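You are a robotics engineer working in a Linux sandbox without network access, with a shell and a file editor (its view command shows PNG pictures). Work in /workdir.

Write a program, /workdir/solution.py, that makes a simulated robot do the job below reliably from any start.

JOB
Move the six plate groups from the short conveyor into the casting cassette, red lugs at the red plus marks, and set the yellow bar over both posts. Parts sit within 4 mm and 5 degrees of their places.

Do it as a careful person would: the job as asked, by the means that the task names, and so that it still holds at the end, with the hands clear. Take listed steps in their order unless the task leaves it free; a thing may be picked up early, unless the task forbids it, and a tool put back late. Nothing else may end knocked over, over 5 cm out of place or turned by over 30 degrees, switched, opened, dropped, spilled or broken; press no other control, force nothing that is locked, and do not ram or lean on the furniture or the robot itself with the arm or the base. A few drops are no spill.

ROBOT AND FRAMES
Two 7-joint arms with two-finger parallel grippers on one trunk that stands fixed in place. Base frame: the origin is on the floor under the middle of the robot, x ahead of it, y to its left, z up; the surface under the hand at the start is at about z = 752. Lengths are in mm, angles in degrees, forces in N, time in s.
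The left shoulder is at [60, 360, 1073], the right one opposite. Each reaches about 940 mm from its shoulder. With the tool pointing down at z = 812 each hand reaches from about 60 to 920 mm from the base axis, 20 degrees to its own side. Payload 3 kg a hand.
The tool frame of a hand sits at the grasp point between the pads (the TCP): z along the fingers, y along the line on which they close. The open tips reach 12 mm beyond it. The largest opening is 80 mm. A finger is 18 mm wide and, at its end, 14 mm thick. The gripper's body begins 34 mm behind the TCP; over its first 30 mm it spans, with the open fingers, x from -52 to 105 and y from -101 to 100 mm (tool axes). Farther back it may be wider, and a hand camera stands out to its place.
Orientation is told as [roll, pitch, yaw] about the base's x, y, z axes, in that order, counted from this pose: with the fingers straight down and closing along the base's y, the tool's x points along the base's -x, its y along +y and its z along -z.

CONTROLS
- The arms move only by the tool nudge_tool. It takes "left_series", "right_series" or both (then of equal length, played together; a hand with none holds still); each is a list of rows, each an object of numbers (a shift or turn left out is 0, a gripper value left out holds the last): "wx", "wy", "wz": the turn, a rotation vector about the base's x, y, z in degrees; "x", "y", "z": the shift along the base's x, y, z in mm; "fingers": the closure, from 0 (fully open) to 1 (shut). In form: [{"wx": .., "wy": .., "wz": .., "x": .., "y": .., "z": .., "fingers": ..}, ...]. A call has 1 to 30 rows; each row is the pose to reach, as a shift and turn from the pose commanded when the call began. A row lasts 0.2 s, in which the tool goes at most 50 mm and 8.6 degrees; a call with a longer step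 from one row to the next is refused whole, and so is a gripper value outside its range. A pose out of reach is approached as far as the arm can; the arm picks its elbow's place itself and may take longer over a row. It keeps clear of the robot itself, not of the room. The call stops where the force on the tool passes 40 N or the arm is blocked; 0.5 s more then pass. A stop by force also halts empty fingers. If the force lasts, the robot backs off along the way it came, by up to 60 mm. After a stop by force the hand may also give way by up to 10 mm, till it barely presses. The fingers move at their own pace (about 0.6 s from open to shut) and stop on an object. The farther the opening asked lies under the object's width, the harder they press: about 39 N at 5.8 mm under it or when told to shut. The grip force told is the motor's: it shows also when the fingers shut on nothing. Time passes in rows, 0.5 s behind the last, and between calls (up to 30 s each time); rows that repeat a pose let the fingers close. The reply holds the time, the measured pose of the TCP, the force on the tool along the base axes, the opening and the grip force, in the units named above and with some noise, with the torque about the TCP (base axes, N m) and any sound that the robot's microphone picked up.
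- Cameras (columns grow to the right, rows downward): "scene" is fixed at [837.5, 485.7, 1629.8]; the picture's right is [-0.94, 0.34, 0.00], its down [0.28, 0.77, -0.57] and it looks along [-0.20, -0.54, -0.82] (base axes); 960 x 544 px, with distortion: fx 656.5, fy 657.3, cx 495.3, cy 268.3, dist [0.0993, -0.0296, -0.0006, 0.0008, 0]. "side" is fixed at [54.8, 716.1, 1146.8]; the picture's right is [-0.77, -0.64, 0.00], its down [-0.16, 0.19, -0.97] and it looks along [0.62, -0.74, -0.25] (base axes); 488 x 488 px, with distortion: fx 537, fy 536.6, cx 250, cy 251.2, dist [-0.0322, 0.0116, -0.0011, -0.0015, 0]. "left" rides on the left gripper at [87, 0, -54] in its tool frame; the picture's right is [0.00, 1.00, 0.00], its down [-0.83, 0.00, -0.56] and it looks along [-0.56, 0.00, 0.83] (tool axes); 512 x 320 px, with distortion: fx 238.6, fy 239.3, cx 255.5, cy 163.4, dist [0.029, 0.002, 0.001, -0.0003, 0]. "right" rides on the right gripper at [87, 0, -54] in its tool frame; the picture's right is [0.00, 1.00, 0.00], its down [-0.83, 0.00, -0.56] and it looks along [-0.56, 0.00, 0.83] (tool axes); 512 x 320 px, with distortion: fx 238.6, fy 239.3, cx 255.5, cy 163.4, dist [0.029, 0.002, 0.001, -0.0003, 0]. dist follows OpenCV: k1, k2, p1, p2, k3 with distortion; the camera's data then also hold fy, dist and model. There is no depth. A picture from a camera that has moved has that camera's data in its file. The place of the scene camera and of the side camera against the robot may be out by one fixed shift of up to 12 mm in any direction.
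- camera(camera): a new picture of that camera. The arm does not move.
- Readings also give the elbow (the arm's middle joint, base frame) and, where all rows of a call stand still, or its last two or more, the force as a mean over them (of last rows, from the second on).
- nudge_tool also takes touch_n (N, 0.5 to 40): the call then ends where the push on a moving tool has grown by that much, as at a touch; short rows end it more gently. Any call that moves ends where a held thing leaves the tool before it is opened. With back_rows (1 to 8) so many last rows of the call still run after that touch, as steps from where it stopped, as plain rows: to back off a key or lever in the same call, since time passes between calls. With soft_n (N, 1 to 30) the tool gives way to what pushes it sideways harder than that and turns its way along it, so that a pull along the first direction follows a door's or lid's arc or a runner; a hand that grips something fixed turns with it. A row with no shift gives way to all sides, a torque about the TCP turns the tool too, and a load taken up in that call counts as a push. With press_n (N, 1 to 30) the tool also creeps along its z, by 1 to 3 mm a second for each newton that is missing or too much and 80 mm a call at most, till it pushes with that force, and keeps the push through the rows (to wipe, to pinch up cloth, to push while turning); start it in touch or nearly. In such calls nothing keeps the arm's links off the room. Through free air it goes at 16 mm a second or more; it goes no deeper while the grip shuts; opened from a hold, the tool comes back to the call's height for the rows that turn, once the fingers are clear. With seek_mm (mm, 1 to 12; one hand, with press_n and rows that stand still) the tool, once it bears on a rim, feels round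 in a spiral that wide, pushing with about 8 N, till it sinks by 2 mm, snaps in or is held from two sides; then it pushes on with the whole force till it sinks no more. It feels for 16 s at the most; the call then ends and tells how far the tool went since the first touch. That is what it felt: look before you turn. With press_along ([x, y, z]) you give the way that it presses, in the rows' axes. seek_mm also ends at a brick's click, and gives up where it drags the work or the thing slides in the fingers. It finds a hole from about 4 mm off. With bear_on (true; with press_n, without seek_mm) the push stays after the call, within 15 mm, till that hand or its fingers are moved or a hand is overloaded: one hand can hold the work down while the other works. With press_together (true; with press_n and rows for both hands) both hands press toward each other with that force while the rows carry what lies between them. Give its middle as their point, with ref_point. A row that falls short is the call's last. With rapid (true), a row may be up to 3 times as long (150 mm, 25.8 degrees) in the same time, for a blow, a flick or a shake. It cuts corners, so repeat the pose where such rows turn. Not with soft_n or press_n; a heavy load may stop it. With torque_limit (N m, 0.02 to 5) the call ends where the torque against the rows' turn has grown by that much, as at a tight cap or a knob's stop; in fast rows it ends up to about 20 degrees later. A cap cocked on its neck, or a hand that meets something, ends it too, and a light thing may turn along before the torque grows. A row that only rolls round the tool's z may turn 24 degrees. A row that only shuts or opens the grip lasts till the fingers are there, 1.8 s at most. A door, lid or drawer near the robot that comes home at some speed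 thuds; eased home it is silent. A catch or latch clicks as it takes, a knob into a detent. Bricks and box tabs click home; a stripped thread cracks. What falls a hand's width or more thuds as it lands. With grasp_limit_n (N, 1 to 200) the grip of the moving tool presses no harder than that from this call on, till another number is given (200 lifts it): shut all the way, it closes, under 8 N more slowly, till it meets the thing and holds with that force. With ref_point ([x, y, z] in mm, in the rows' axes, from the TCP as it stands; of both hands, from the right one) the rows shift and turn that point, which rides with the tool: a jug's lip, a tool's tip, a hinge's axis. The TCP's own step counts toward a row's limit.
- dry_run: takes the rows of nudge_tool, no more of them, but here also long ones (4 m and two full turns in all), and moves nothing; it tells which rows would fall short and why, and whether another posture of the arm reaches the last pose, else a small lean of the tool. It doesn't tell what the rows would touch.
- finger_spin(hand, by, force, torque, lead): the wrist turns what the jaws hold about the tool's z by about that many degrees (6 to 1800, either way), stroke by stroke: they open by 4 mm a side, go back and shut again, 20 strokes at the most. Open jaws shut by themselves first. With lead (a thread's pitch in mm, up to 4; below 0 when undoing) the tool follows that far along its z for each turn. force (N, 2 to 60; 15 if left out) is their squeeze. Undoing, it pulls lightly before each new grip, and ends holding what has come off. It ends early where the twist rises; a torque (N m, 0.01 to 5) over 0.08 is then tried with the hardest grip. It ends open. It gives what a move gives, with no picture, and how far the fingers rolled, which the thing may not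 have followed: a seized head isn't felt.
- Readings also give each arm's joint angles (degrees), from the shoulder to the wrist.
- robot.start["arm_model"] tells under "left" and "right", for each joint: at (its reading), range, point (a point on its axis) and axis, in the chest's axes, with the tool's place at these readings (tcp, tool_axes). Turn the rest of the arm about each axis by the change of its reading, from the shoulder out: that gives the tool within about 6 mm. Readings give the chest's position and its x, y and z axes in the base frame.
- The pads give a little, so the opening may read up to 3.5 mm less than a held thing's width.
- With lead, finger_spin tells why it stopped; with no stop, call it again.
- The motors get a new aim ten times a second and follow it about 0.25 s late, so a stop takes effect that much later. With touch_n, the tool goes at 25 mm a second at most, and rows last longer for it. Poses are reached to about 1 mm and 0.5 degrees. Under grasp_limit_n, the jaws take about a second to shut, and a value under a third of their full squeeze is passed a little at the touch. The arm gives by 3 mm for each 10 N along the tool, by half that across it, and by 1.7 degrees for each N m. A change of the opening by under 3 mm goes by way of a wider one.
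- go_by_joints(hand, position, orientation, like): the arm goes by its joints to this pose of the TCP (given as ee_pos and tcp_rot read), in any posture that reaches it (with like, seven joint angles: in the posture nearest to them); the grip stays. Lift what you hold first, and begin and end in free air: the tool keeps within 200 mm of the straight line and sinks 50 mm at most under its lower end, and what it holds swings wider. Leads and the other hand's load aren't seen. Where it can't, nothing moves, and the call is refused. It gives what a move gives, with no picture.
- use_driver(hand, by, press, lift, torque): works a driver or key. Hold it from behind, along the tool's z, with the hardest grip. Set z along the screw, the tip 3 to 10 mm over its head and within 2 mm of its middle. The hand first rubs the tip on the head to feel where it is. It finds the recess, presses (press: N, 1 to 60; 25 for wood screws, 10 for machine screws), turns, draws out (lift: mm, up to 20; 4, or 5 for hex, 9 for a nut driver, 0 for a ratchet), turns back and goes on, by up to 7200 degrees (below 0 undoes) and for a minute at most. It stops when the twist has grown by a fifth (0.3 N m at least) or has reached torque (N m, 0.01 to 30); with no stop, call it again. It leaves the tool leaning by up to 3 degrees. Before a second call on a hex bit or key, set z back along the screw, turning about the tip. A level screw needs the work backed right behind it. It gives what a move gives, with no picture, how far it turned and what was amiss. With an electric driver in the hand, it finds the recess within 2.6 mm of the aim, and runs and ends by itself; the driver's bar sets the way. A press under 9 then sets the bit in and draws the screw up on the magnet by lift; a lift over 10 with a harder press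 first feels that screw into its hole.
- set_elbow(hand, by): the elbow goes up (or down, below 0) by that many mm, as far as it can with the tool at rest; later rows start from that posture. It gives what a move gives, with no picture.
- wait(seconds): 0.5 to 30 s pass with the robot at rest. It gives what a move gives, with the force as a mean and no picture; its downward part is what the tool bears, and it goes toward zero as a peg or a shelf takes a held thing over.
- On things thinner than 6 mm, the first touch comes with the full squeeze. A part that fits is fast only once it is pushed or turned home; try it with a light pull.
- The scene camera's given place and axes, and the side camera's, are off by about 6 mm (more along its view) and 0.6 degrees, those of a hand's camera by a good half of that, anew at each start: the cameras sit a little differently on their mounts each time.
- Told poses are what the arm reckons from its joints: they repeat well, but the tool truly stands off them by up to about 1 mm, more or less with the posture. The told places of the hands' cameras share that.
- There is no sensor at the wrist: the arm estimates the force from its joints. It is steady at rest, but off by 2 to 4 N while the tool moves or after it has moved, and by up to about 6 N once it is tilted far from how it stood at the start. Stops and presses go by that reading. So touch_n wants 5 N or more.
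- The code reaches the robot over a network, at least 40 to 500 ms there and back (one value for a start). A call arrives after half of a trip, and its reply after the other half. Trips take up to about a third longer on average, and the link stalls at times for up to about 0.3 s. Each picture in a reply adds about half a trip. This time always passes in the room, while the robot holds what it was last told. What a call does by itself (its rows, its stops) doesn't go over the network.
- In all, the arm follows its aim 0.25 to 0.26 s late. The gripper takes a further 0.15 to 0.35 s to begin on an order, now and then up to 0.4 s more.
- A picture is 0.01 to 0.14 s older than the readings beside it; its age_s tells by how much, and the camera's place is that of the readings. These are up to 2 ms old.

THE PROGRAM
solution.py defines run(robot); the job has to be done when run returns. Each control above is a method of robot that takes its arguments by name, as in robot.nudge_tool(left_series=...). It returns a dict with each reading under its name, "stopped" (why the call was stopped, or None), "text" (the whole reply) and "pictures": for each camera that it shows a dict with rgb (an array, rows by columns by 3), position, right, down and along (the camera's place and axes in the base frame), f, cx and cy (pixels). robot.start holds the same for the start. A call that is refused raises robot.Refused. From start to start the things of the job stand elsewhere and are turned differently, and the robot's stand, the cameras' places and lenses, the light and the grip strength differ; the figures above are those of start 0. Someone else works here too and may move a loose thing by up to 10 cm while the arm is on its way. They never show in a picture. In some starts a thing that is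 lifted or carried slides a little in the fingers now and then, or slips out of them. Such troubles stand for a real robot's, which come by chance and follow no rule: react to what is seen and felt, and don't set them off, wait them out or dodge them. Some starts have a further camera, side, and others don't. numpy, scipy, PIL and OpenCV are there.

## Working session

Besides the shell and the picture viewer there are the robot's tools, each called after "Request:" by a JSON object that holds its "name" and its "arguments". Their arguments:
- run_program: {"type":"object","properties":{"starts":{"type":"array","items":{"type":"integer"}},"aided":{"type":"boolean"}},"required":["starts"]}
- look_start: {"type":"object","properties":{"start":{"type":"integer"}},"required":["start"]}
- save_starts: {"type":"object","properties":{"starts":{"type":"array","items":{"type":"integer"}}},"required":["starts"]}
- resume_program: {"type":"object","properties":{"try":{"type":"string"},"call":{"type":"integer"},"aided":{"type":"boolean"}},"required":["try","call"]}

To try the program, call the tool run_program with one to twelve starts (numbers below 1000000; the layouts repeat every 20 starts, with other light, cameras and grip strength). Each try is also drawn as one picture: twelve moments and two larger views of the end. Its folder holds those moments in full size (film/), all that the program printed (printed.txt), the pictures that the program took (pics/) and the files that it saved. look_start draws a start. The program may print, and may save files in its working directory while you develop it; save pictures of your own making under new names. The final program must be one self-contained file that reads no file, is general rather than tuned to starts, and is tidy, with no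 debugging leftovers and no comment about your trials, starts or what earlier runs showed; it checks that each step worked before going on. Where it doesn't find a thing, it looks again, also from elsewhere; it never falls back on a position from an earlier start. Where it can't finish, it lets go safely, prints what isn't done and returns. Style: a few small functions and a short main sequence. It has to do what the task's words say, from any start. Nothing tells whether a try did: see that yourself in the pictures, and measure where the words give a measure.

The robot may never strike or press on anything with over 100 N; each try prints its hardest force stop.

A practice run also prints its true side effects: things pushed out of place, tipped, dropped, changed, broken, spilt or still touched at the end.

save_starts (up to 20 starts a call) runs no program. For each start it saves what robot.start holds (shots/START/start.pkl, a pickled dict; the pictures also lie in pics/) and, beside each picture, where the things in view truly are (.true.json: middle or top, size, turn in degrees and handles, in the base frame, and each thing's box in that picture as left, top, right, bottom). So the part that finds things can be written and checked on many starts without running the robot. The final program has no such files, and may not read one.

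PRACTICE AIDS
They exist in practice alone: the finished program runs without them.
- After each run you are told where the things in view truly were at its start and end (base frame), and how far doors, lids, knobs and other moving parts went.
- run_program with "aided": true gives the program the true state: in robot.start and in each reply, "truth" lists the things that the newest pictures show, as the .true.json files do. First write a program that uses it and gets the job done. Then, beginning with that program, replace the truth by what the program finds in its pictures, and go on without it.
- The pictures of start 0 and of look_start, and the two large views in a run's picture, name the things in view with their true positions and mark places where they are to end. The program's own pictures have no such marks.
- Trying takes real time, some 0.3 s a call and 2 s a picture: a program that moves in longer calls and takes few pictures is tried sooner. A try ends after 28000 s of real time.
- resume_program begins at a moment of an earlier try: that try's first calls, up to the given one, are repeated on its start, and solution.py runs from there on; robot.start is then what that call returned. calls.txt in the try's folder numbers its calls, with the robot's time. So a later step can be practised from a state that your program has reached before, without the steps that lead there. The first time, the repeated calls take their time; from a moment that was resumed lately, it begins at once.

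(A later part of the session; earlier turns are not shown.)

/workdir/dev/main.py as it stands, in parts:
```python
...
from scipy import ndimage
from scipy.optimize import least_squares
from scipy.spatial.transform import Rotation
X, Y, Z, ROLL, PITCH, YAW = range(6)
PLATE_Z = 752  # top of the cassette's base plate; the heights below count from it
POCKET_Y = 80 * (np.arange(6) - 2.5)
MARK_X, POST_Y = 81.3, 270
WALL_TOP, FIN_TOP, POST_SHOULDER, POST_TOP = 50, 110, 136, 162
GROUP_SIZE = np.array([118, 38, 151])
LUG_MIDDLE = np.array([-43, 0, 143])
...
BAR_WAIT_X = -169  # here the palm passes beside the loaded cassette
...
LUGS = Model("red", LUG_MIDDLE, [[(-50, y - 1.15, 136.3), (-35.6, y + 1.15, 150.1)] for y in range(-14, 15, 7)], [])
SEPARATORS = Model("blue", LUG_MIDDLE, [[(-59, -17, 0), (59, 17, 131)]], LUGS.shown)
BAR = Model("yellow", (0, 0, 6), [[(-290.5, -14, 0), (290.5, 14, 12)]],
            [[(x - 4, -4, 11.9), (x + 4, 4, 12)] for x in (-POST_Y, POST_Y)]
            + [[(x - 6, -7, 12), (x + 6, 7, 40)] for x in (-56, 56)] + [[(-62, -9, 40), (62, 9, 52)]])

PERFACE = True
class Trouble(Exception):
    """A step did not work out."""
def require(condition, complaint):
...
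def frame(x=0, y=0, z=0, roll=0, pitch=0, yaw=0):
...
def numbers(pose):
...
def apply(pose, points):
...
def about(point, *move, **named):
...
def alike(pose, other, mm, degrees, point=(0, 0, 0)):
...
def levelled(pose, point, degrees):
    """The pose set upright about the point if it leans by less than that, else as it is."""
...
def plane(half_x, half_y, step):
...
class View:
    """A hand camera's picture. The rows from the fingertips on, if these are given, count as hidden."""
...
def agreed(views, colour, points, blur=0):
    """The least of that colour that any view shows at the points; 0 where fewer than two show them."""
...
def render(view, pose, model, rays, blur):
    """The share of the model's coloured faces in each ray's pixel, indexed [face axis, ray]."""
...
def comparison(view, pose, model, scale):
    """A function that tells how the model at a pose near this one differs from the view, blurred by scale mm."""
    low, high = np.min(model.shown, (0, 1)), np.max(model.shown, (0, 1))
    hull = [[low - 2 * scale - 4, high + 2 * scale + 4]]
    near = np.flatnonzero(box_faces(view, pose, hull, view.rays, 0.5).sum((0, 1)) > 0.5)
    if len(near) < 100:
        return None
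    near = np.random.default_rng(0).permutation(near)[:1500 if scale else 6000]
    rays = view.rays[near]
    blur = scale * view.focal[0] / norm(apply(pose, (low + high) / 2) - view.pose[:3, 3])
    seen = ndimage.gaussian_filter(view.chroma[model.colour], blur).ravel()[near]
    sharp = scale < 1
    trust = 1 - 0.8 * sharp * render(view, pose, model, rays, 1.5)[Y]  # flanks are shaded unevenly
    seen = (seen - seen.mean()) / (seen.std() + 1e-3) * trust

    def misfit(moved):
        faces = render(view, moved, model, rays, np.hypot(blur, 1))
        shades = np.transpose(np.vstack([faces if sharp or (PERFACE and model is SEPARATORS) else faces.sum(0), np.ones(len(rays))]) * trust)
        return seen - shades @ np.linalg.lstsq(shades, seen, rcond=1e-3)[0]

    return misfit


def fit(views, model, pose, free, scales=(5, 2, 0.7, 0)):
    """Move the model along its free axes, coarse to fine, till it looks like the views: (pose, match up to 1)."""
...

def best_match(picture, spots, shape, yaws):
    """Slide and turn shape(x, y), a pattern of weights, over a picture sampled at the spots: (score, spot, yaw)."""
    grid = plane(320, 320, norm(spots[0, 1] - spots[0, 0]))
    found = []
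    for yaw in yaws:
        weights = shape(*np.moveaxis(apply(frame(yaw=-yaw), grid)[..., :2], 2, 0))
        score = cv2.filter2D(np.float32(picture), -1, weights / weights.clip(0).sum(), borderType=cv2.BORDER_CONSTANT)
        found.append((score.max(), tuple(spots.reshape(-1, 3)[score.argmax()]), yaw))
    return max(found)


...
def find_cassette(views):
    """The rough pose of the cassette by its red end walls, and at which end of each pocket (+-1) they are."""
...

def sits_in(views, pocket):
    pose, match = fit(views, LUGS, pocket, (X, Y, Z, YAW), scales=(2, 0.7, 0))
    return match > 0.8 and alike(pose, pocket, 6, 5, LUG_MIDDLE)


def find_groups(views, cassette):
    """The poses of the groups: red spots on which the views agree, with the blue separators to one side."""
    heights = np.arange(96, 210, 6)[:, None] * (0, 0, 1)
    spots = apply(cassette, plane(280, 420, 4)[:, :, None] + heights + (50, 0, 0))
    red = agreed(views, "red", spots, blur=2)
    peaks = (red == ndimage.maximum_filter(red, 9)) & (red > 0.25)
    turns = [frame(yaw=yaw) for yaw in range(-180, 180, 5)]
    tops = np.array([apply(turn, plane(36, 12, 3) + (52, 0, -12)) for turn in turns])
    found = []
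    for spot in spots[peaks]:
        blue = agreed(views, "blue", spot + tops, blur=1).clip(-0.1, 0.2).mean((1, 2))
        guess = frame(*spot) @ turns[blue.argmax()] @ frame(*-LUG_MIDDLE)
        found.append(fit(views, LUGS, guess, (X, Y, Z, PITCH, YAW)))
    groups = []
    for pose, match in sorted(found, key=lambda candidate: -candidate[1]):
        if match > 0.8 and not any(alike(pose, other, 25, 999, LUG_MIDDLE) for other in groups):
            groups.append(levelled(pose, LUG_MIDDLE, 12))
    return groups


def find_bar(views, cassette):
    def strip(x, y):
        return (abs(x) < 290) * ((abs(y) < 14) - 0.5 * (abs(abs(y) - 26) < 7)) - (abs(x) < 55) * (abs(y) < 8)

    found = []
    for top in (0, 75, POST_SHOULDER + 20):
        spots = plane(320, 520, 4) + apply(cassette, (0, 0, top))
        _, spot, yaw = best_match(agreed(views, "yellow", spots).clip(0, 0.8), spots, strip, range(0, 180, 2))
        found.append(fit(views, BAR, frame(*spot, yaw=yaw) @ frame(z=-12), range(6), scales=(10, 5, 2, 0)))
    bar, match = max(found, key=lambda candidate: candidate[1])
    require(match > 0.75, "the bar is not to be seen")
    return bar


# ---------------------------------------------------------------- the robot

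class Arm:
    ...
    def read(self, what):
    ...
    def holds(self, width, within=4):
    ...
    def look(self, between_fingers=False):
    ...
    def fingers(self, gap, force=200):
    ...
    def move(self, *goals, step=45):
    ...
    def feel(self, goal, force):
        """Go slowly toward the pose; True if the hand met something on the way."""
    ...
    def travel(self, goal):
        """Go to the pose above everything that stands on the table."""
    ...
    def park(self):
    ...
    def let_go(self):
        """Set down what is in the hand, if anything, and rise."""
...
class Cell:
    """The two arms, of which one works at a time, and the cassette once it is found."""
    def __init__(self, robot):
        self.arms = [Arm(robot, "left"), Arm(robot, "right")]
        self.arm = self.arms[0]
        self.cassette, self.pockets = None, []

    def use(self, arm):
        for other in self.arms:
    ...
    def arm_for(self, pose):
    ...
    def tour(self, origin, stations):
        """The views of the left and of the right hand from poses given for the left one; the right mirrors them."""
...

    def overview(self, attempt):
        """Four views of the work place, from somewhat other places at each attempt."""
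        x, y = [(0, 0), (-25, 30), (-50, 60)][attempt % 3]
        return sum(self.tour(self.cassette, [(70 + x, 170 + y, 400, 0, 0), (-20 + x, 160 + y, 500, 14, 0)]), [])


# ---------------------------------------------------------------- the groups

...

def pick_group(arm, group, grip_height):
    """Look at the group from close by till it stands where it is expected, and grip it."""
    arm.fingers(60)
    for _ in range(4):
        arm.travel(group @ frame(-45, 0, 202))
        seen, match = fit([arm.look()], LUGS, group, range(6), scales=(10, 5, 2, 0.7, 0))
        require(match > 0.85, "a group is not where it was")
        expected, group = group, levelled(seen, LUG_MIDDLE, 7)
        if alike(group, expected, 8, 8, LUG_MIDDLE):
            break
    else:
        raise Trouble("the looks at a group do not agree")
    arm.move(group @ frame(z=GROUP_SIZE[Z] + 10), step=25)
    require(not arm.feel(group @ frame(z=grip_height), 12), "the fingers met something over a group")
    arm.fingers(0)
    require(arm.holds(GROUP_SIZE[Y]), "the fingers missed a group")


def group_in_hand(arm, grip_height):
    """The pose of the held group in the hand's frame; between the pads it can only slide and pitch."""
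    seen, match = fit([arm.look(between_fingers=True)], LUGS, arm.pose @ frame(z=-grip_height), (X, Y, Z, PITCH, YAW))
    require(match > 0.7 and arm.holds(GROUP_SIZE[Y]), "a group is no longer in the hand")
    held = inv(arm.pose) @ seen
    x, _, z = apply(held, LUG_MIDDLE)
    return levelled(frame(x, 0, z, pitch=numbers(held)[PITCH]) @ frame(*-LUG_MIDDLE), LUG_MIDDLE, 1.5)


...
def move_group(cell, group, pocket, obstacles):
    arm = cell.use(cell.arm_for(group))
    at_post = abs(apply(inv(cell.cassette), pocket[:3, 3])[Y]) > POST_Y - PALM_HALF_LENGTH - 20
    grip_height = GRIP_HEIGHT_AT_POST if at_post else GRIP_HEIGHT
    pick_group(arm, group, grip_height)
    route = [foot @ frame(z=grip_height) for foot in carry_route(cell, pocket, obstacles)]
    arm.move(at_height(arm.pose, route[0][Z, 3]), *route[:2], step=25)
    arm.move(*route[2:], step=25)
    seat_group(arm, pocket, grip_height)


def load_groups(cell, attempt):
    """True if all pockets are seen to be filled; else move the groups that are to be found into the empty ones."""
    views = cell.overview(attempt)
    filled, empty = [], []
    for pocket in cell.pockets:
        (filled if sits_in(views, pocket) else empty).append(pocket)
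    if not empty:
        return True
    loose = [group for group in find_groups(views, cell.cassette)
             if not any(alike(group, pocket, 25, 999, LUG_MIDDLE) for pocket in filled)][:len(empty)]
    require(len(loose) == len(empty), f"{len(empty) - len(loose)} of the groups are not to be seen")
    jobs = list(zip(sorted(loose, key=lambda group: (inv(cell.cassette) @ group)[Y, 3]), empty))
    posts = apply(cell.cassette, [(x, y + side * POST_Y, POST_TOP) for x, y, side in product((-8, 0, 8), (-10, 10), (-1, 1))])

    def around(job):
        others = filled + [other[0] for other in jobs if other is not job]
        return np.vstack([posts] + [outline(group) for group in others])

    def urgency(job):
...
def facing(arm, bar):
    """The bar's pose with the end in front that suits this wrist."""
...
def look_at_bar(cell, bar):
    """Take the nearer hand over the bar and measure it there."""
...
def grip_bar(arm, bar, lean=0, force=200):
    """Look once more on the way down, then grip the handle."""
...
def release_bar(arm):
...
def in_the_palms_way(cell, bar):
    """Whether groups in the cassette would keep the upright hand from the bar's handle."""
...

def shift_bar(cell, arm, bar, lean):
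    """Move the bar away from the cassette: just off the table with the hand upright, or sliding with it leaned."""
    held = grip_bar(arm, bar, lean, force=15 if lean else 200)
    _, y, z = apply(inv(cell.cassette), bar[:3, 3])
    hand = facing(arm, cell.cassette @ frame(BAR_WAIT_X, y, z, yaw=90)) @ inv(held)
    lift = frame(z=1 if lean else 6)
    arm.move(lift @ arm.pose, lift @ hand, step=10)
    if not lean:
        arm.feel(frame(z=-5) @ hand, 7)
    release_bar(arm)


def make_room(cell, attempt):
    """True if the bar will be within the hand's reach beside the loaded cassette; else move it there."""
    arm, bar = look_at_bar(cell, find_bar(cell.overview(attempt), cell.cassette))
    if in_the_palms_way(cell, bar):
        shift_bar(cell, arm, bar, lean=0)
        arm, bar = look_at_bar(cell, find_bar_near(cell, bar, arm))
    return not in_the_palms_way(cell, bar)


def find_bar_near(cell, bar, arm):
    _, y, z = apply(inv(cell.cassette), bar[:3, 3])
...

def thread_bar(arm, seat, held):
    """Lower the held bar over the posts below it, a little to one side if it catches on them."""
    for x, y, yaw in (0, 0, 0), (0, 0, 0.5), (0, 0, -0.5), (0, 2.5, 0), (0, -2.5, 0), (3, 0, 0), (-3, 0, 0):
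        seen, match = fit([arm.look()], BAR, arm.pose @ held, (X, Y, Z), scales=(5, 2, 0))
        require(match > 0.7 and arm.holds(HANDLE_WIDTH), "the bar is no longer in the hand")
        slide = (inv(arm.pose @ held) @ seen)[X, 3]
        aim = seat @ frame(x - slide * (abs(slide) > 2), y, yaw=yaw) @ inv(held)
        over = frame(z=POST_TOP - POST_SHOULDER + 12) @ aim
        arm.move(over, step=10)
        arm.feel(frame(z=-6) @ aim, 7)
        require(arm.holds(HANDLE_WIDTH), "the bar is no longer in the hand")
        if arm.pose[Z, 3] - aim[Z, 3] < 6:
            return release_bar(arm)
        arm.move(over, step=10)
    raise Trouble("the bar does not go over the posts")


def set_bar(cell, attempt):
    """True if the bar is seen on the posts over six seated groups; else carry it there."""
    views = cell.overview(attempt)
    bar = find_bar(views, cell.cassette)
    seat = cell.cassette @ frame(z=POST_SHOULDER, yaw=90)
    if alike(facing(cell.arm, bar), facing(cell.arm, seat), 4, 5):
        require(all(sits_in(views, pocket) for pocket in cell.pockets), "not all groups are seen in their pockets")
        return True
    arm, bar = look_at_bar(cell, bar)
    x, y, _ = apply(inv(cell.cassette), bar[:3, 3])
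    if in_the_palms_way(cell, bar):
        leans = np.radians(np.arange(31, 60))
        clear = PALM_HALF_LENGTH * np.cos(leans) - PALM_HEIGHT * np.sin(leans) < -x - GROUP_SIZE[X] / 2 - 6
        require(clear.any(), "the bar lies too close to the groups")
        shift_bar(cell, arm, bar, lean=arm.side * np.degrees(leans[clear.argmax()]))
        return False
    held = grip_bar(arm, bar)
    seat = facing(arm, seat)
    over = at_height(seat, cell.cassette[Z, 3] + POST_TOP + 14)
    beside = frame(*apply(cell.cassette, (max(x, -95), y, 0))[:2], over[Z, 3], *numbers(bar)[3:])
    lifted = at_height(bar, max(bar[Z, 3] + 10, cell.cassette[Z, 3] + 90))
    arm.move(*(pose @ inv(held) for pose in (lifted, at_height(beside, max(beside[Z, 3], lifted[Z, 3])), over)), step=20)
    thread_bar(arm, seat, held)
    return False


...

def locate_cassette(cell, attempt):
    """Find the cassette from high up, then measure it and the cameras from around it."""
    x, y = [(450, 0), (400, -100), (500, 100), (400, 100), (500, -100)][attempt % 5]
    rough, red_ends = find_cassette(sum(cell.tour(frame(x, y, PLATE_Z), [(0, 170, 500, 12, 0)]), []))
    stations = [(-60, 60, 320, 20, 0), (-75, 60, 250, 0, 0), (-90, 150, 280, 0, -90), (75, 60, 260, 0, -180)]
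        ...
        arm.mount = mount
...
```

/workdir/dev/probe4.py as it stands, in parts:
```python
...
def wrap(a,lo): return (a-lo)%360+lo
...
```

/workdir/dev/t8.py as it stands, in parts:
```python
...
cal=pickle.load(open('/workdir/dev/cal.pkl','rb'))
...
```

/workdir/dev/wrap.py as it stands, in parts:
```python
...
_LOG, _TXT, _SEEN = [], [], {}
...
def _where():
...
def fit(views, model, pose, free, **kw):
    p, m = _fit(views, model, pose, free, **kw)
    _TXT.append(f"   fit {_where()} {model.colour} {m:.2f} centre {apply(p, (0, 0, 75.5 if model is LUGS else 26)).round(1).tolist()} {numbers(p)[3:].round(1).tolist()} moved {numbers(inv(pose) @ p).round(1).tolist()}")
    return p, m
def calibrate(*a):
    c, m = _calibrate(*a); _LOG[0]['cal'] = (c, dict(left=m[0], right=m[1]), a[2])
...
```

View /workdir/dbg/m.png

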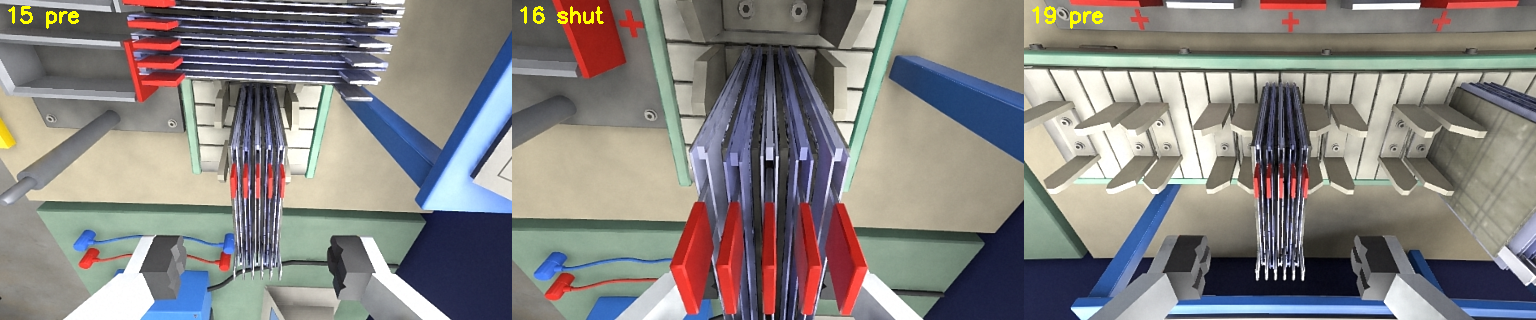

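```bash
cd /workdir && cat > dev/t10.py <<'EOF'
import pickle,sys,time; sys.path.insert(0,'/workdir/dev')
from main import *
from t8 import pres, truth_pose, cal
np.set_printoptions(suppress=True,linewidth=200)
def V(e,m=None,cut=True): return View(e['pic'],np.eye(4) if m is None else m[e['cam']],apply(frame(*e['pose']),(-14,0,-12)) if cut else None)
for run,(c,m,sides) in cal.items():
    L=pickle.load(open(f'/workdir/runs/{run}/log.pkl','rb'))
    for i,e in enumerate(L):
        if e['tag']=='held' or e['tag'].endswith('in_hand'):
            H=frame(*e['pose']); v=V(e,m,False)
            T=min([t for t in e['truth'] if 'plate group' in t['name']],key=lambda t:norm(t['centre']-apply(H,(0,0,-48))))
            a,s=fit([v],LUGS,H@frame(z=-123),(X,Y,Z,PITCH,YAW))
            b,s2=fit([v],SEPARATORS,a,(PITCH,),scales=(5,3)); b,s3=fit([v],LUGS,b,(X,Y,Z,YAW),scales=(0.7,0))
            f=lambda p:(round(numbers(inv(H)@p)[4],1),round((inv(H)[:3,:3]@(apply(p,(0,0,75.5))-T['centre']))[0],1))
            print(run,i,'tilt',T['tilt'],'hand',e['pose'][4],'lugs',np.array(f(a)),round(s,2),'sep',np.array(f(b)),round(s2,2))
EOF
cd dev && python t10.py
```

```text
006_start0 15 tilt 18 hand 0.0 lugs [-6.  -6.3] 0.02 sep [-6.9 -4.4] 0.04
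006_start0 20 tilt 0 hand 0.3 lugs [-1.7  1. ] 0.93 sep [-1.7  1. ] 0.45
006_start0 25 tilt 1 hand 0.0 lugs [-1.   0.5] 0.94 sep [-1.4  1. ] 0.28
006_start0 30 tilt 0 hand 0.0 lugs [-0.4  1.7] 0.87 sep [-0.6  1.9] 0.32
006_start0 35 tilt 0 hand -0.3 lugs [-0.8  1.4] 0.92 sep [-1.   1.6] 0.33
006_start0 40 tilt 23 hand 0.3 lugs [  3.1 -21.4] 0.01 sep [  2.4 -18.4] 0.1
008_start8 17 tilt 0 hand 0.0 lugs [ 2.  -0.8] 0.98 sep [0.8 0.6] 0.32
008_start8 21 tilt 0 hand 0.1 lugs [-0.5  0.5] 0.94 sep [-1.3  1.4] 0.42
008_start9 17 tilt 0 hand -0.1 lugs [-0.4  0.2] 0.98 sep [-0.8  0.6] 0.37
008_start9 26 tilt 0 hand -0.1 lugs [-0.4  0.1] 0.87 sep [-1.5  1.4] 0.41
008_start9 31 tilt 2 hand -0.1 lugs [-2.7  0.6] 0.88 sep [-2.6  0.5] 0.24
008_start10 17 tilt 0 hand -0.2 lugs [-0.6  1.6] 0.97 sep [-0.3  1.4] 0.33
008_start10 21 tilt 0 hand 0.3 lugs [-1.3  2.9] 0.83 sep [-2.4  4.1] 0.4
008_start11 17 tilt 0 hand -0.3 lugs [-1.4  1.5] 0.97 sep [-0.9  0.9] 0.34
008_start11 21 tilt 0 hand 0.0 lugs [-1.1  0.5] 0.93 sep [-1.4  0.8] 0.46
008_start11 26 tilt 3 hand 0.0 lugs [-3.4  0.4] 0.95 sep [-2.4 -0.7] 0.56
008_start12 17 tilt 0 hand 0.0 lugs [-0.9  0.5] 0.97 sep [-0.2 -0.4] 0.39
008_start12 21 tilt 0 hand -0.1 lugs [-0.7  0.2] 0.9 sep [-1.8  1.5] 0.27
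009_start0 22 tilt 1 hand -0.4 lugs [-0.2  0.8] 0.97 sep [-0.2  0.7] 0.34
009_start0 26 tilt 0 hand 0.0 lugs [-0.7  2.2] 0.91 sep [-1.6  3.4] 0.27
009_start0 30 tilt 7 hand 0.1 lugs [6.5 2.6] 0.89 sep [5.8 3.6] 0.43
009_start0 33 tilt 1 hand -0.4 lugs [-0.5  1.3] 0.96 sep [-0.5  1.5] 0.26
009_start0 36 tilt 1 hand -0.3 lugs [ 0.9 -1. ] 0.98 sep [ 0.2 -0.1] 0.43
009_start0 39 tilt 0 hand 0.4 lugs [-0.8  2.2] 0.88 sep [-2.1  3.7] 0.21
```

```bash
cd /workdir && python - <<'EOF'
s=open('dev/main.py').read()
def rep(a,b,n=1):
    global s
    assert s.count(a)>=1,a
    s=s.replace(a,b)
def between(a,b,new):
    global s
    i=s.index(a); j=s.index(b,i); s=s[:i]+new+s[j:]
rep("PERFACE = True\n","")
rep("from scipy.optimize import least_squares","from scipy.optimize import least_squares, linear_sum_assignment")
rep("WALL_TOP, FIN_TOP,","BELT_TOP, WALL_TOP, FIN_TOP,"); rep("= 50, 110, 136, 162","= 46, 50, 110, 136, 162")
rep('''    sharp = scale < 1
    trust = 1 - 0.8 * sharp * render(view, pose, model, rays, 1.5)[Y]  # flanks are shaded unevenly
''','''    by_faces = scale < 1 or model is SEPARATORS
    trust = 1 - 0.8 * (scale < 1) * render(view, pose, model, rays, 1.5)[Y]  # flanks are shaded unevenly
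''')
rep("faces if sharp or (PERFACE and model is SEPARATORS) else faces.sum(0)","faces if by_faces else faces.sum(0)")
rep('''def best_match(''','''def best_fit(fits):
    return max(fits, key=lambda pose_and_match: pose_and_match[1])


def best_match(''')
between("def sits_in(","# ---------------------------------------------------------------- the robot",'''def sits_in(views, pocket):
    pose, match = fit(views, LUGS, pocket, (X, Y, Z, YAW), scales=(2, 0.7, 0))
    return match > 0.7 and alike(pose, pocket, 6, 5, LUG_MIDDLE)


def on_belt(group, cassette):
    x, _, z = apply(inv(cassette) @ group, LUG_MIDDLE)
    return x > 110 and abs(z - LUG_MIDDLE[Z] - BELT_TOP) < 5


def measure_group(views, guess, cassette, headings, upright_within):
    """A group's place from its lugs, and from its separators which way it faces and leans: (pose, match)."""
    lugs, match = fit(views, LUGS, guess, (X, Y, Z, PITCH, YAW), scales=(10, 5, 2, 0.7, 0))
    if match < 0.8:
        return lugs, 0
    upright = levelled(lugs, LUG_MIDDLE, 180)
    leans, free = ([0], (X,)) if on_belt(lugs, cassette) else (range(-50, 51, 25), (PITCH,))
    body, blue = best_fit(fit(views, SEPARATORS, upright @ about(LUG_MIDDLE, pitch=pitch, yaw=yaw), free, scales=(5, 3))
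                          for pitch, yaw in product(leans, headings))
    group, _ = fit(views, LUGS, levelled(body, LUG_MIDDLE, upright_within), (X, Y, Z, YAW))
    return group, match * (blue > 0.3)


def find_groups(views, cassette):
    """The poses of the groups, the clearest first, starting from red spots on which the views agree."""
    heights = np.arange(96, 210, 6)[:, None] * (0, 0, 1)
    spots = apply(cassette, plane(280, 420, 4)[:, :, None] + heights + (50, 0, 0))
    red = agreed(views, "red", spots, blur=2)
    peaks = (red == ndimage.maximum_filter(red, 9)) & (red > 0.25)
    found = []
    for spot in spots[peaks]:
        guesses = (frame(*spot, yaw=yaw) @ frame(*-LUG_MIDDLE) for yaw in range(0, 180, 45))
        guess, _ = best_fit(fit(views, LUGS, guess, (X, Y, Z, YAW), scales=(10, 5, 2)) for guess in guesses)
        found.append(measure_group(views, guess, cassette, (0, 180), 15))
    groups = []
    for pose, match in sorted(found, key=lambda candidate: -candidate[1]):
        if match and not any(alike(pose, other, 25, 999, LUG_MIDDLE) for other in groups):
            groups.append(pose)
    return groups


def find_bar(views, cassette):
    def strip(x, y):
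        return (abs(x) < 290) * ((abs(y) < 14) - 0.5 * (abs(abs(y) - 26) < 7)) - (abs(x) < 55) * (abs(y) < 8)

    found = []
    for top in (0, 75, POST_SHOULDER + 20):
        spots = plane(320, 280, 4) + apply(cassette, (0, 0, top))
        _, spot, yaw = best_match(agreed(views, "yellow", spots).clip(0, 0.8), spots, strip, range(0, 180, 2))
        found.append(fit(views, BAR, frame(*spot, yaw=yaw) @ frame(z=-12), range(6), scales=(10, 5, 2, 0)))
    bar, match = best_fit(found)
    require(match > 0.75, "the bar is not to be seen")
    return bar


''')
open('dev/main.py','w').write(s)
EOF
cat > dev/t11.py <<'EOF'
import pickle,sys,time,glob; sys.path.insert(0,'/workdir/dev')
from main import *
import main
np.set_printoptions(suppress=True,linewidth=200)
cal=pickle.load(open('/workdir/dev/cal.pkl','rb'))
def V(e,m=None,cut=True): return View(e['pic'],np.eye(4) if m is None else m[e['cam']],apply(frame(*e['pose']),(-14,0,-12)) if cut else None)
def sets():
  for run,(c,m,sides) in cal.items():
    L=pickle.load(open(f'/workdir/runs/{run}/log.pkl','rb'))
    S=[L[i:i+2] for i,e in enumerate(L) if e['tag'] in('over','badover','lostover') and e['cam']=='left']
    if run.startswith('009'): S=[L[10:14],L[41:45]]
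    if run.startswith('006'): S=[L[55:57]]
    for es in S: yield run,c,m,es
for k,(run,c,m,es) in enumerate(sets()):
    if k%2!=int(sys.argv[1]): continue
    views=[V(e,m) for e in es]; t=time.process_time(); G=find_groups(views,c); res=[]
    TT={tuple(t['centre']):t for e in es for t in e['truth'] if 'plate group' in t['name']}.values()
    for g in G:
        T=min(TT,key=lambda t:norm(apply(g,(0,0,75.5))-t['centre']))
        res.append((round(norm(apply(g,(0,0,75.5))-T['centre'])),round((numbers(g)[5]-T['yaw']+180)%360-180))+((round(numbers(g)[4]),T['tilt']),)*bool(T['tilt']>1 or abs(numbers(g)[4])>1))
    print(run,es[0]['tag'],len(G),res,round(time.process_time()-t))
EOF
cd dev && (OMP_NUM_THREADS=1 python t11.py 0 > /tmp/a0 2>&1 & OMP_NUM_THREADS=1 python t11.py 1 > /tmp/a1 2>&1; wait); cat /tmp/a0 /tmp/a1
```

```text
006_start0 end 1 [(142, -171, (-61, 0))] 13
008_start4 lostover 8 [(3, 1), (4, -1), (4, -1), (13, 2, (0, 9)), (4, 0), (4, -1), (193, 177, (20, 0)), (189, 2)] 19
008_start9 over 6 [(4, 0), (4, -2), (3, -1), (2, 1), (3, 0), (4, 0)] 19
008_start9 lostover 6 [(2, 0), (2, -1), (4, -2), (2, -1), (2, -1), (3, 0)] 17
008_start10 over 8 [(1, 2), (2, 3), (2, -1), (2, -3), (1, -1), (1, 0), (202, 3), (201, 3)] 20
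008_start11 lostover 6 [(4, 0), (3, 0), (4, 0), (3, -1), (4, 0), (4, 0)] 19
008_start12 over 6 [(4, 1), (5, -2), (4, -2), (5, -3), (4, 1), (3, 0)] 17
009_start0 load_groups 6 [(3, -1), (3, 1), (2, -1), (4, 2), (2, 0), (53, -1, (-39, 0))] 26
008_start4 over 8 [(4, 1), (4, -1), (3, -2), (4, 0), (4, 2), (4, 0), (188, -3), (193, 178, (20, 0))] 22
008_start8 over 7 [(3, 2), (3, -1), (3, -2), (3, 3), (2, 0), (3, 1), (193, 1)] 19
008_start9 lostover 8 [(2, 0), (3, 0), (3, 1), (1, 0), (1, 0), (2, 0), (107, 5), (91, 2)] 21
008_start9 badover 6 [(2, -1), (4, -2), (2, 0), (3, 0), (2, -1), (3, -2, (-27, 29))] 16
008_start11 over 6 [(4, 2), (4, -2), (3, -3), (2, 1), (4, 1), (3, 0)] 18
008_start11 badover 6 [(4, 1), (3, -1), (3, 0), (3, 0), (6, -1, (-32, 29)), (3, 1)] 16
009_start0 make_room 6 [(3, -1), (3, 0), (3, 4), (4, -4), (2, -1), (3, 2)] 26
```

```bash
cd /workdir && python - <<'EOF'
s=open('dev/main.py').read()
def rep(a,b,n=1):
    global s
    assert s.count(a)>=1,a
    s=s.replace(a,b)
def between(a,b,new):
    global s
    i=s.index(a); j=s.index(b,i) if b else len(s); s=s[:i]+new+s[j:]
between("def measure_group(","def find_groups(",'''def measure_group(views, guess, cassette, headings):
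    """A group's place from its lugs, and from its separators which way it faces and leans: (pose, match or 0)."""
    lugs, match = fit(views, LUGS, guess, range(6), scales=(10, 5, 2, 0.7, 0))
    if match < 0.8:
        return lugs, 0
    standing = on_belt(lugs, cassette)
    unpitched = lugs @ about(LUG_MIDDLE, pitch=-numbers(lugs)[PITCH])
    guesses = (unpitched @ about(LUG_MIDDLE, pitch=pitch, yaw=yaw)
               for pitch, yaw in product([0] if standing else range(-50, 51, 25), headings))
    body, blue = best_fit(fit(views, SEPARATORS, guess, [PITCH], scales=(5, 3)) for guess in guesses)
    group, _ = fit(views, LUGS, levelled(body, LUG_MIDDLE, 180 if standing else 4), (X, Y, Z, YAW))
    return group, match * (blue > 0.3)


''')
rep("plane(280, 420, 4)[:, :, None] + heights + (50, 0, 0))","plane(240, 420, 4)[:, :, None] + heights + (20, 0, 0))")
rep("cassette, (0, 180), 15))","cassette, (0, 180)))")
rep('''        if match and not any(alike(pose, other, 25, 999, LUG_MIDDLE) for other in groups):
            groups.append(pose)
''','''        beyond_conveyor = (inv(cassette) @ pose)[X, 3] > 260 and on_belt(pose, cassette)
        if match and not any(alike(pose, other, 25, 999, LUG_MIDDLE) for other in groups):
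            groups.append(levelled(pose, LUG_MIDDLE, 180))
'''.replace("        beyond_conveyor = (inv(cassette) @ pose)[X, 3] > 260 and on_belt(pose, cassette)\n","").replace("if match and not any(","if match and within_cell(pose, cassette) and not any("))
rep('''def on_belt(''','''def within_cell(group, cassette):
    """Whether the lugs are no farther away than the conveyor; behind it, the leaflet shows pictures of groups."""
    return apply(inv(cassette) @ group, LUG_MIDDLE)[X] < 260


def on_belt(''')
rep('''        self.cassette, self.pockets = None, []
''','''        self.cassette, self.pockets = None, []
        self.views, self.overviews = None, 0
''')
between("    def overview(self","# ---------------------------------------------------------------- the groups",'''    def overview(self):
        """Four views of the work place; new ones, from somewhat other places, once the last are discarded."""
        if not self.views:
            x, y = [(0, 0), (-25, 30), (20, -20), (-50, 10)][self.overviews % 4]
            stations = [(70 + x, 170 + y, 400, 0, 0), (-20 + x, 160 + y, 500, 14, 0)]
            self.views = sum(self.tour(self.cassette, stations), [])
            self.overviews += 1
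        return self.views


''')
between("def pick_group(","def group_in_hand(",'''def pick_group(cell, group, grip_height):
    """Look at the group from close by till it stands where it is expected, and grip it."""
    arm = cell.use(cell.arm_for(group))
    arm.fingers(60)
    for _ in range(4):
        expected = group
        arm.travel(expected @ frame(-45, 0, 202))
        group, match = measure_group([arm.look()], expected, cell.cassette, headings=[0])
        require(match and within_cell(group, cell.cassette), "a group is not where it was")
        if alike(group, expected, 8, 8, LUG_MIDDLE):
            break
    else:
        raise Trouble("the looks at a group do not agree")
    grip = group @ frame(z=grip_height)
    arm.move(group @ frame(z=GROUP_SIZE[Z] + 10), step=25)
    arm.feel(grip, 12)
    require(alike(arm.pose, grip, 6, 3), "the hand met something over a group")
    arm.fingers(0)
    require(arm.holds(GROUP_SIZE[Y]), "the fingers missed a group")
    return arm


''')
rep("LUG_MIDDLE, 1.5)","LUG_MIDDLE, 2)")
rep('''    arm = cell.use(cell.arm_for(group))
    at_post''','''    at_post''')
rep("    pick_group(arm, group, grip_height)\n","    arm = pick_group(cell, group, grip_height)\n")
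rep("def load_groups(cell, attempt):","def load_groups(cell):")
rep("views = cell.overview(attempt)","views = cell.overview()")
between('''    require(len(loose) == len(empty)''',"    posts = ",'''    require(loose, "no group is to be seen for the empty pockets")
    detours = [[(inv(pocket) @ group)[Y, 3] ** 2 for pocket in empty] for group in loose]
    jobs = [(loose[group], empty[pocket]) for group, pocket in zip(*linear_sum_assignment(detours))]
''')
between("def shift_bar(","def thread_bar(",'''def shift_bar(cell, arm, bar, lean):
    """Move the bar away from the cassette: just off the table with the hand upright, or sliding with it leaned."""
    held = grip_bar(arm, bar, lean, force=15 if lean else 200)
    _, y, z = apply(inv(cell.cassette), bar[:3, 3])
    goal = facing(arm, cell.cassette @ frame(BAR_WAIT_X, y, z, yaw=90))
    lift = frame(z=1 if lean else 6)
    arm.move(lift @ arm.pose, lift @ goal @ inv(held), step=10)
    if not lean:
        arm.feel(frame(z=-5) @ goal @ inv(held), 7)
    release_bar(arm)
    return goal


def make_room(cell):
    """True once the bar lies where the hand can take it beside the loaded cassette."""
    bar = find_bar(cell.overview(), cell.cassette)
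    if in_the_palms_way(cell, bar):
        _, bar = look_at_bar(cell, shift_bar(cell, *look_at_bar(cell, bar), lean=0))
    return not in_the_palms_way(cell, bar)


''')
rep("def set_bar(cell, attempt):","def set_bar(cell):")
rep('''    bar = find_bar(views, cell.cassette)
    seat = cell.cassette @ frame(z=POST_SHOULDER, yaw=90)
    if alike(facing(cell.arm, bar), facing(cell.arm, seat), 4, 5):
        require(all(sits_in(views, pocket) for pocket in cell.pockets), "not all groups are seen in their pockets")
        return True
    arm, bar = look_at_bar(cell, bar)
''','''    seat = cell.cassette @ frame(z=POST_SHOULDER, yaw=90)
    if lies_on_posts(views, seat):
        require(all(sits_in(views, pocket) for pocket in cell.pockets), "not all groups are seen in their pockets")
        return True
    arm, bar = look_at_bar(cell, find_bar(views, cell.cassette))
''')
rep('''def within_cell(''','''def lies_on_posts(views, seat):
    pose, match = fit(views, BAR, seat, range(6))
    return match > 0.8 and all(alike(pose, seat, 7, 5, (x, 0, 0)) for x in (-POST_Y, POST_Y))


def within_cell(''')
between("def locate_cassette(",None,'''def locate_cassette(cell):
    """Find the cassette from high up, then measure it and the cameras from around it."""
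    x, y = [(450, 0), (400, -100), (500, 100), (400, 100), (500, -100)][cell.overviews % 5]
    cell.overviews += 1
    rough, red_ends = find_cassette(sum(cell.tour(frame(x, y, PLATE_Z), [(0, 170, 500, 12, 0)]), []))
    stations = [(-60, 60, 320, 20, 0), (-75, 60, 250, 0, 0), (-90, 150, 280, 0, -90), (75, 60, 260, 0, -180)]
    cell.cassette, mounts = calibrate(cell.tour(rough, stations), rough, red_ends)
    for arm, mount in zip(cell.arms, mounts):
        arm.mount = mount
    cell.pockets = [cell.cassette @ frame(y=y, yaw=180 * (end > 0)) for end, y in zip(red_ends, POCKET_Y)]
    cell.overviews = 0
    return True


def clear_hands(cell):
    cell.use(cell.arm).park()
    return True


def persist(cell, step, attempts):
    """Repeat the step, each time with new views, till it reports that its result is there to be seen."""
    for _ in range(attempts):
        try:
            if step(cell):
                return True
        except Trouble as trouble:
            print(f"Looking again: {trouble}")
            cell.arm.let_go()
        cell.views = None
    return False


def run(robot):
    cell = Cell(robot)
    if not persist(cell, locate_cassette, 5):
        print("Not done: the cassette was not found; no group is loaded and the bar is not set.")
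    else:
        persist(cell, make_room, 3)
        if not persist(cell, load_groups, 10):
            print("Not done: not all groups sit in the cassette, and the bar is not set.")
        elif not persist(cell, set_bar, 8):
            print("Not done: the groups were loaded, but the bar is not seen over them on both posts.")
        else:
            print("Done: six groups sit in the cassette and the bar lies over both posts.")
    persist(cell, clear_hands, 2)
''')
open('dev/main.py','w').write(s)
w=open('dev/wrap.py').read()
w=w.replace('''    _TXT.append(f"   fit {_where()}''','''    if 'find_groups' not in _where(): _TXT.append(f"   fit {_where()}''').replace("75.5 if model is LUGS else 26","26 if model is BAR else 75.5")
w=w.replace("def calibrate(*a):",'''_measure = measure_group
def measure_group(*a, **kw):
    p, m = _measure(*a, **kw)
    if m: _TXT.append(f"   group {_where()} {m:.2f} centre {apply(p, (0, 0, 75.5)).round(1).tolist()} {numbers(p)[3:].round(1).tolist()}")
    return p, m
def calibrate(*a):''')
open('dev/wrap.py','w').write(w)
EOF
cat dev/main.py dev/wrap.py > solution.py; python -m pyflakes dev/main.py 2>/dev/null; cd dev; sed -i 's/if k%2!=int(sys.argv\[1\])/if k%4!=int(sys.argv[1])/' t11.py; (OMP_NUM_THREADS=1 python t11.py 0 > /tmp/a0 2>&1 & OMP_NUM_THREADS=1 python t11.py 1 > /tmp/a1 2>&1; wait); cat /tmp/a0 /tmp/a1
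```

```text
006_start0 end 1 [(84, -169)] 12
008_start9 over 7 [(4, 0), (3, -1), (4, -2), (2, 1), (3, 0), (4, 0), (222, 168)] 21
008_start10 over 8 [(1, 2), (2, 3), (2, -1), (2, -3), (1, 0), (1, -1), (203, 8), (206, 7)] 21
008_start12 over 7 [(4, 1), (5, -2), (5, -3), (4, -2), (4, 2), (3, 0), (142, 91)] 18
008_start4 over 7 [(4, 1), (4, 2), (4, -1), (3, -2), (4, 0), (4, 0), (188, -3)] 20
008_start9 lostover 9 [(1, -1), (2, 0), (3, 0), (3, 1), (2, 1), (2, 0), (108, 7), (88, -1), (94, 2)] 21
008_start11 over 6 [(4, 2), (4, -2), (3, -3), (2, 1), (3, 0), (4, 1)] 22
009_start0 make_room 6 [(3, -1), (3, 0), (3, 4), (4, -4), (3, 2), (2, -1)] 30
```

```bash
cd /workdir/dev && cat > t12.py <<'EOF'
import sys; sys.argv=['x','99']
from t11 import *
_m=measure_group
def mg(views,guess,c,h):
    p,m=_m(views,guess,c,h)
    if m: print('   ',apply(inv(c)@p,LUG_MIDDLE).round(),numbers(p)[3:].round(),round(m,2),round(fit(views,SEPARATORS,p,[PITCH],scales=(3,))[1],2),round(fit(views,LUGS,p,[X],scales=(0,))[1],2))
    return p,m
main.measure_group=mg
for k,(run,c,m,es) in enumerate(sets()):
    if k in (5,8,12): print(run); find_groups([V(e,m) for e in es],c)
EOF
python t12.py
```

```text
008_start9
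    [ -43. -120.  144.] [-7.  1. -1.] 0.99 0.51 0.99
    [ -43. -120.  144.] [-7.  1. -1.] 0.99 0.51 0.99
    [ 13.  17. 232.] [ -10.   -0. -173.] 0.81 0.39 0.79
    [ 27.  47. 179.] [  -5.   23. -178.] 0.8 0.3 0.79
    [  41. -200.  144.] [  -8.   -1. -178.] 0.98 0.61 0.97
    [ 44. -40. 144.] [  0.   0. 180.] 0.99 0.79 0.98
    [ 44. -40. 144.] [  0.   0. 180.] 0.99 0.79 0.98
    [ 70. -16.  61.] [  1.  11. 179.] 0.81 0.61 0.79
    [139.  49. 191.] [0. 0. 0.] 0.98 0.93 0.98
    [149. 147. 191.] [0. 0. 4.] 0.98 0.85 0.97
    [146. 250. 191.] [ 0.  0. -0.] 0.96 0.61 0.94
008_start10
    [147.  49. 190.] [0. 0. 2.] 0.97 0.93 0.96
    [ 147. -150.  190.] [ 0.  0. -1.] 0.89 0.82 0.87
    [147. 251. 189.] [ 0.  0. -3.] 0.97 0.58 0.94
    [ 148. -251.  187.] [0. 0. 3.] 0.97 0.65 0.95
    [147. -51. 189.] [ 0.  0. -1.] 0.97 0.94 0.95
    [147. 150. 189.] [0. 0. 0.] 0.89 0.84 0.88
    [147. 251. 189.] [ 0.  0. -3.] 0.97 0.58 0.94
    [249.  -6.  20.] [ 8. 10.  8.] 0.83 0.62 0.79
    [251. 289.  16.] [ 9. -9.  7.] 0.81 0.49 0.8
008_start12
    [ 13.  26. 217.] [ 4. 24.  4.] 0.83 0.3 0.84
    [145. -50. 192.] [ 0.  0. -2.] 0.98 0.83 0.97
    [145. 249. 192.] [ 0.  0. -3.] 0.98 0.56 0.96
    [146. 150. 191.] [ 0.  0. -0.] 0.9 0.77 0.89
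    [ 146. -150.  192.] [0. 0. 2.] 0.92 0.75 0.91
    [145. 249. 192.] [ 0.  0. -3.] 0.98 0.56 0.96
    [ 190. -218.  193.] [  0.   0. -90.] 0.99 0.67 0.98
    [190. 101. 192.] [  0.   0. -86.] 0.99 0.81 0.99
```

Request:
{"name": "run_program", "arguments": {"starts": [12,4,9,11], "aided": true}}

```text
start 12: the program ran to its end; ended at 559 s after 195 calls; force stops 0; side effects: none; picture: runs/010_start12/film.png
truly, at the start (base frame, mm): red-tipped plate group middle [765.0, 100.0, 873.0], turned 0.0 degrees; red-tipped plate group middle [765.0, 0.0, 873.0], turned 0.0 degrees; red-tipped plate group middle [768.0, -92.0, 873.0], turned -87.0 degrees; red-tipped plate group middle [765.0, -200.0, 873.0], turned 0.0 degrees; red-tipped plate group middle [765.0, -300.0, 873.0], turned 0.0 degrees; red-tipped plate group middle [767.0, -412.0, 873.0], turned -88.0 degrees; hold-down bar middle [442.0, -184.0, 766.0], turned -91.0 degrees; cell link middle [575.0, 345.0, 751.0], turned 0.0 degrees
truly, at the end (base frame, mm): red-tipped plate group middle [576.0, 50.0, 827.0], turned 0.0 degrees; red-tipped plate group middle [576.0, -30.0, 827.0], turned -180.0 degrees; red-tipped plate group middle [576.0, -110.0, 827.0], turned -1.0 degrees; red-tipped plate group middle [576.0, -190.0, 827.0], turned -180.0 degrees; red-tipped plate group middle [576.0, -270.0, 827.0], turned 0.0 degrees; red-tipped plate group middle [574.0, -351.0, 827.0], turned 180.0 degrees; hold-down bar middle [576.0, -150.0, 914.0], turned -90.0 degrees; push-in vent plug middle [480.0, 483.0, 758.0], turned -90.0 degrees
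Looking again: no group is to be seen for the empty pockets
Done: six groups sit in the cassette and the bar lies over both posts.
cpu 92 pictures 54

start 4: the program ran to its end; ended at 673 s after 238 calls; force stops 0; side effects: none; picture: runs/010_start4/film.png
truly, at the start (base frame, mm): red-tipped plate group middle [721.0, 99.0, 873.0], turned 0.0 degrees; red-tipped plate group middle [715.0, 0.0, 873.0], turned 0.0 degrees; red-tipped plate group middle [715.0, -100.0, 873.0], turned 0.0 degrees; red-tipped plate group middle [715.0, -200.0, 873.0], turned 0.0 degrees; red-tipped plate group middle [715.0, -300.0, 873.0], turned 0.0 degrees; red-tipped plate group middle [715.0, -400.0, 873.0], turned 0.0 degrees; hold-down bar middle [378.0, -173.0, 766.0], turned -87.0 degrees; push-in vent plug middle [430.0, 483.0, 758.0], turned -90.0 degrees; cell link middle [525.0, 545.0, 751.0], turned 0.0 degrees; motorcycle battery case middle [565.0, 720.0, 797.0], turned -90.0 degrees; cell link middle [525.0, 495.0, 751.0], turned 0.0 degrees; cell link middle [525.0, 445.0, 751.0], turned 0.0 degrees; cell link middle [525.0, 395.0, 751.0], turned 0.0 degrees; cell link middle [525.0, 345.0, 751.0], turned 0.0 degrees; motorcycle battery cover middle [645.0, 445.0, 753.0], turned -90.0 degrees
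truly, at the end (base frame, mm): red-tipped plate group middle [526.0, 50.0, 827.0], turned 0.0 degrees; red-tipped plate group middle [525.0, -30.0, 827.0], turned -180.0 degrees; red-tipped plate group middle [526.0, -110.0, 827.0], turned 0.0 degrees; red-tipped plate group middle [526.0, -190.0, 827.0], turned 180.0 degrees; red-tipped plate group middle [525.0, -270.0, 827.0], turned 0.0 degrees; red-tipped plate group middle [526.0, -350.0, 827.0], turned -180.0 degrees; hold-down bar middle [525.0, -150.0, 914.0], turned -90.0 degrees; push-in vent plug middle [430.0, 483.0, 758.0], turned -90.0 degrees; blue connector middle [405.0, -670.0, 756.0], turned 0.0 degrees; cell link middle [525.0, 495.0, 751.0], turned 0.0 degrees; cell link middle [525.0, 545.0, 751.0], turned 0.0 degrees
Looking again: the right hand was stopped: stopped in row 9 (right hand): the held thing left the tool; the commanded pose is now the measured one
Looking again: the left hand was stopped: stopped in row 8 (left hand): the held thing left the tool; the commanded pose is now the measured one
Looking again: the left hand was stopped: stopped in row 10 (left hand): the held thing left the tool; the commanded pose is now the measured one
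Looking again: no group is to be seen for the empty pockets
Done: six groups sit in the cassette and the bar lies over both posts.
cpu 166 pictures 65

start 9: the program ran to its end; ended at 790 s after 232 calls; force stops 0; side effects: cas group5 on the floor; picture: runs/010_start9/film.png
truly, at the start (base frame, mm): red-tipped plate group middle [665.0, 150.0, 873.0], turned 0.0 degrees; red-tipped plate group middle [668.0, 49.0, 873.0], turned 3.0 degrees; red-tipped plate group middle [665.0, -50.0, 873.0], turned 0.0 degrees; red-tipped plate group middle [665.0, -150.0, 873.0], turned 0.0 degrees; red-tipped plate group middle [665.0, -250.0, 873.0], turned 0.0 degrees; red-tipped plate group middle [665.0, -350.0, 873.0], turned 0.0 degrees; hold-down bar middle [345.0, -39.0, 766.0], turned -89.0 degrees; leaflet middle [876.0, -100.0, 1073.0], turned -90.0 degrees
truly, at the end (base frame, mm): red-tipped plate group middle [475.0, 99.0, 827.0], turned 0.0 degrees; red-tipped plate group middle [475.0, 19.0, 827.0], turned -180.0 degrees; red-tipped plate group middle [476.0, -60.0, 827.0], turned 0.0 degrees; red-tipped plate group middle [475.0, -140.0, 827.0], turned -180.0 degrees; red-tipped plate group middle [475.0, -220.0, 827.0], turned 0.0 degrees; red-tipped plate group middle [198.0, -325.0, 19.0], turned 85.0 degrees; hold-down bar middle [297.0, -39.0, 766.0], turned -91.0 degrees; push-in vent plug middle [380.0, 532.0, 758.0], turned -90.0 degrees; blue connector middle [355.0, -620.0, 756.0], turned 0.0 degrees; cell link middle [475.0, 495.0, 751.0], turned 0.0 degrees; cell link middle [475.0, 545.0, 751.0], turned 0.0 degrees; cell link middle [475.0, 445.0, 751.0], turned 0.0 degrees; cell link middle [475.0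, 595.0, 751.0], turned 0.0 degrees
Looking again: the right hand was stopped: stopped in row 23 (right hand): the held thing left the tool; the commanded pose is now the measured one
Looking again: no group is to be seen for the empty pockets
Looking again: no group is to be seen for the empty pockets
Looking again: no group is to be seen for the empty pockets
Looking again: no group is to be seen for the empty pockets
Looking again: no group is to be seen for the empty pockets
Looking again: no group is to be seen for the empty pockets
Looking again: no group is to be seen for the empty pockets
Looking again: no group is to be seen for the empty pockets
Not done: not all groups sit in the cassette, and the bar is not set.
cpu 299 pictures 69

start 11: the program ran to its end; ended at 582 s after 215 calls; force stops 0; side effects: none; picture: runs/010_start11/film.png
truly, at the start (base frame, mm): red-tipped plate group middle [615.0, 150.0, 873.0], turned 0.0 degrees; red-tipped plate group middle [615.0, 50.0, 873.0], turned 0.0 degrees; red-tipped plate group middle [611.0, -48.0, 873.0], turned 1.0 degrees; red-tipped plate group middle [615.0, -150.0, 873.0], turned 0.0 degrees; red-tipped plate group middle [615.0, -250.0, 873.0], turned 0.0 degrees; red-tipped plate group middle [615.0, -350.0, 873.0], turned 0.0 degrees; hold-down bar middle [288.0, -110.0, 766.0], turned -90.0 degrees; leaflet middle [825.0, -98.0, 1073.0], turned -89.0 degrees; red connector middle [295.0, -675.0, 756.0], turned 0.0 degrees; blue connector middle [305.0, -620.0, 756.0], turned 0.0 degrees; red lead middle [430.0, -677.0, 749.0]; blue lead middle [440.0, -622.0, 749.0]; red connector middle [565.0, -675.0, 756.0], turned 180.0 degrees; blue connector middle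 [575.0, -620.0, 756.0], turned 180.0 degrees; cell link middle [425.0, 395.0, 751.0], turned 0.0 degrees
truly, at the end (base frame, mm): red-tipped plate group middle [426.0, 100.0, 827.0], turned 0.0 degrees; red-tipped plate group middle [426.0, 21.0, 827.0], turned 180.0 degrees; red-tipped plate group middle [425.0, -60.0, 827.0], turned 0.0 degrees; red-tipped plate group middle [426.0, -140.0, 827.0], turned 180.0 degrees; red-tipped plate group middle [424.0, -219.0, 827.0], turned 0.0 degrees; red-tipped plate group middle [425.0, -299.0, 827.0], turned -180.0 degrees; hold-down bar middle [425.0, -100.0, 914.0], turned -90.0 degrees; push-in vent plug middle [330.0, 532.0, 758.0], turned -90.0 degrees; cell link middle [425.0, 545.0, 751.0], turned 0.0 degrees; cell link middle [425.0, 495.0, 751.0], turned 0.0 degrees; cell link middle [425.0, 595.0, 751.0], turned 0.0 degrees; cell link middle [425.0, 445.0, 751.0], turned 0.0 degrees; blue connector middle [305.0, -620.0, 756.0], turned 0.0 degrees; blue lead middle [440.0, -622.0, 749.0]; cell link middle [425.0, 395.0, 751.0], turned 0.0 degrees
Looking again: the right hand was stopped: stopped in row 8 (right hand): the held thing left the tool; the commanded pose is now the measured one
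Looking again: the bar is not where it was
Done: six groups sit in the cassette and the bar lies over both posts.
cpu 107 pictures 60
```

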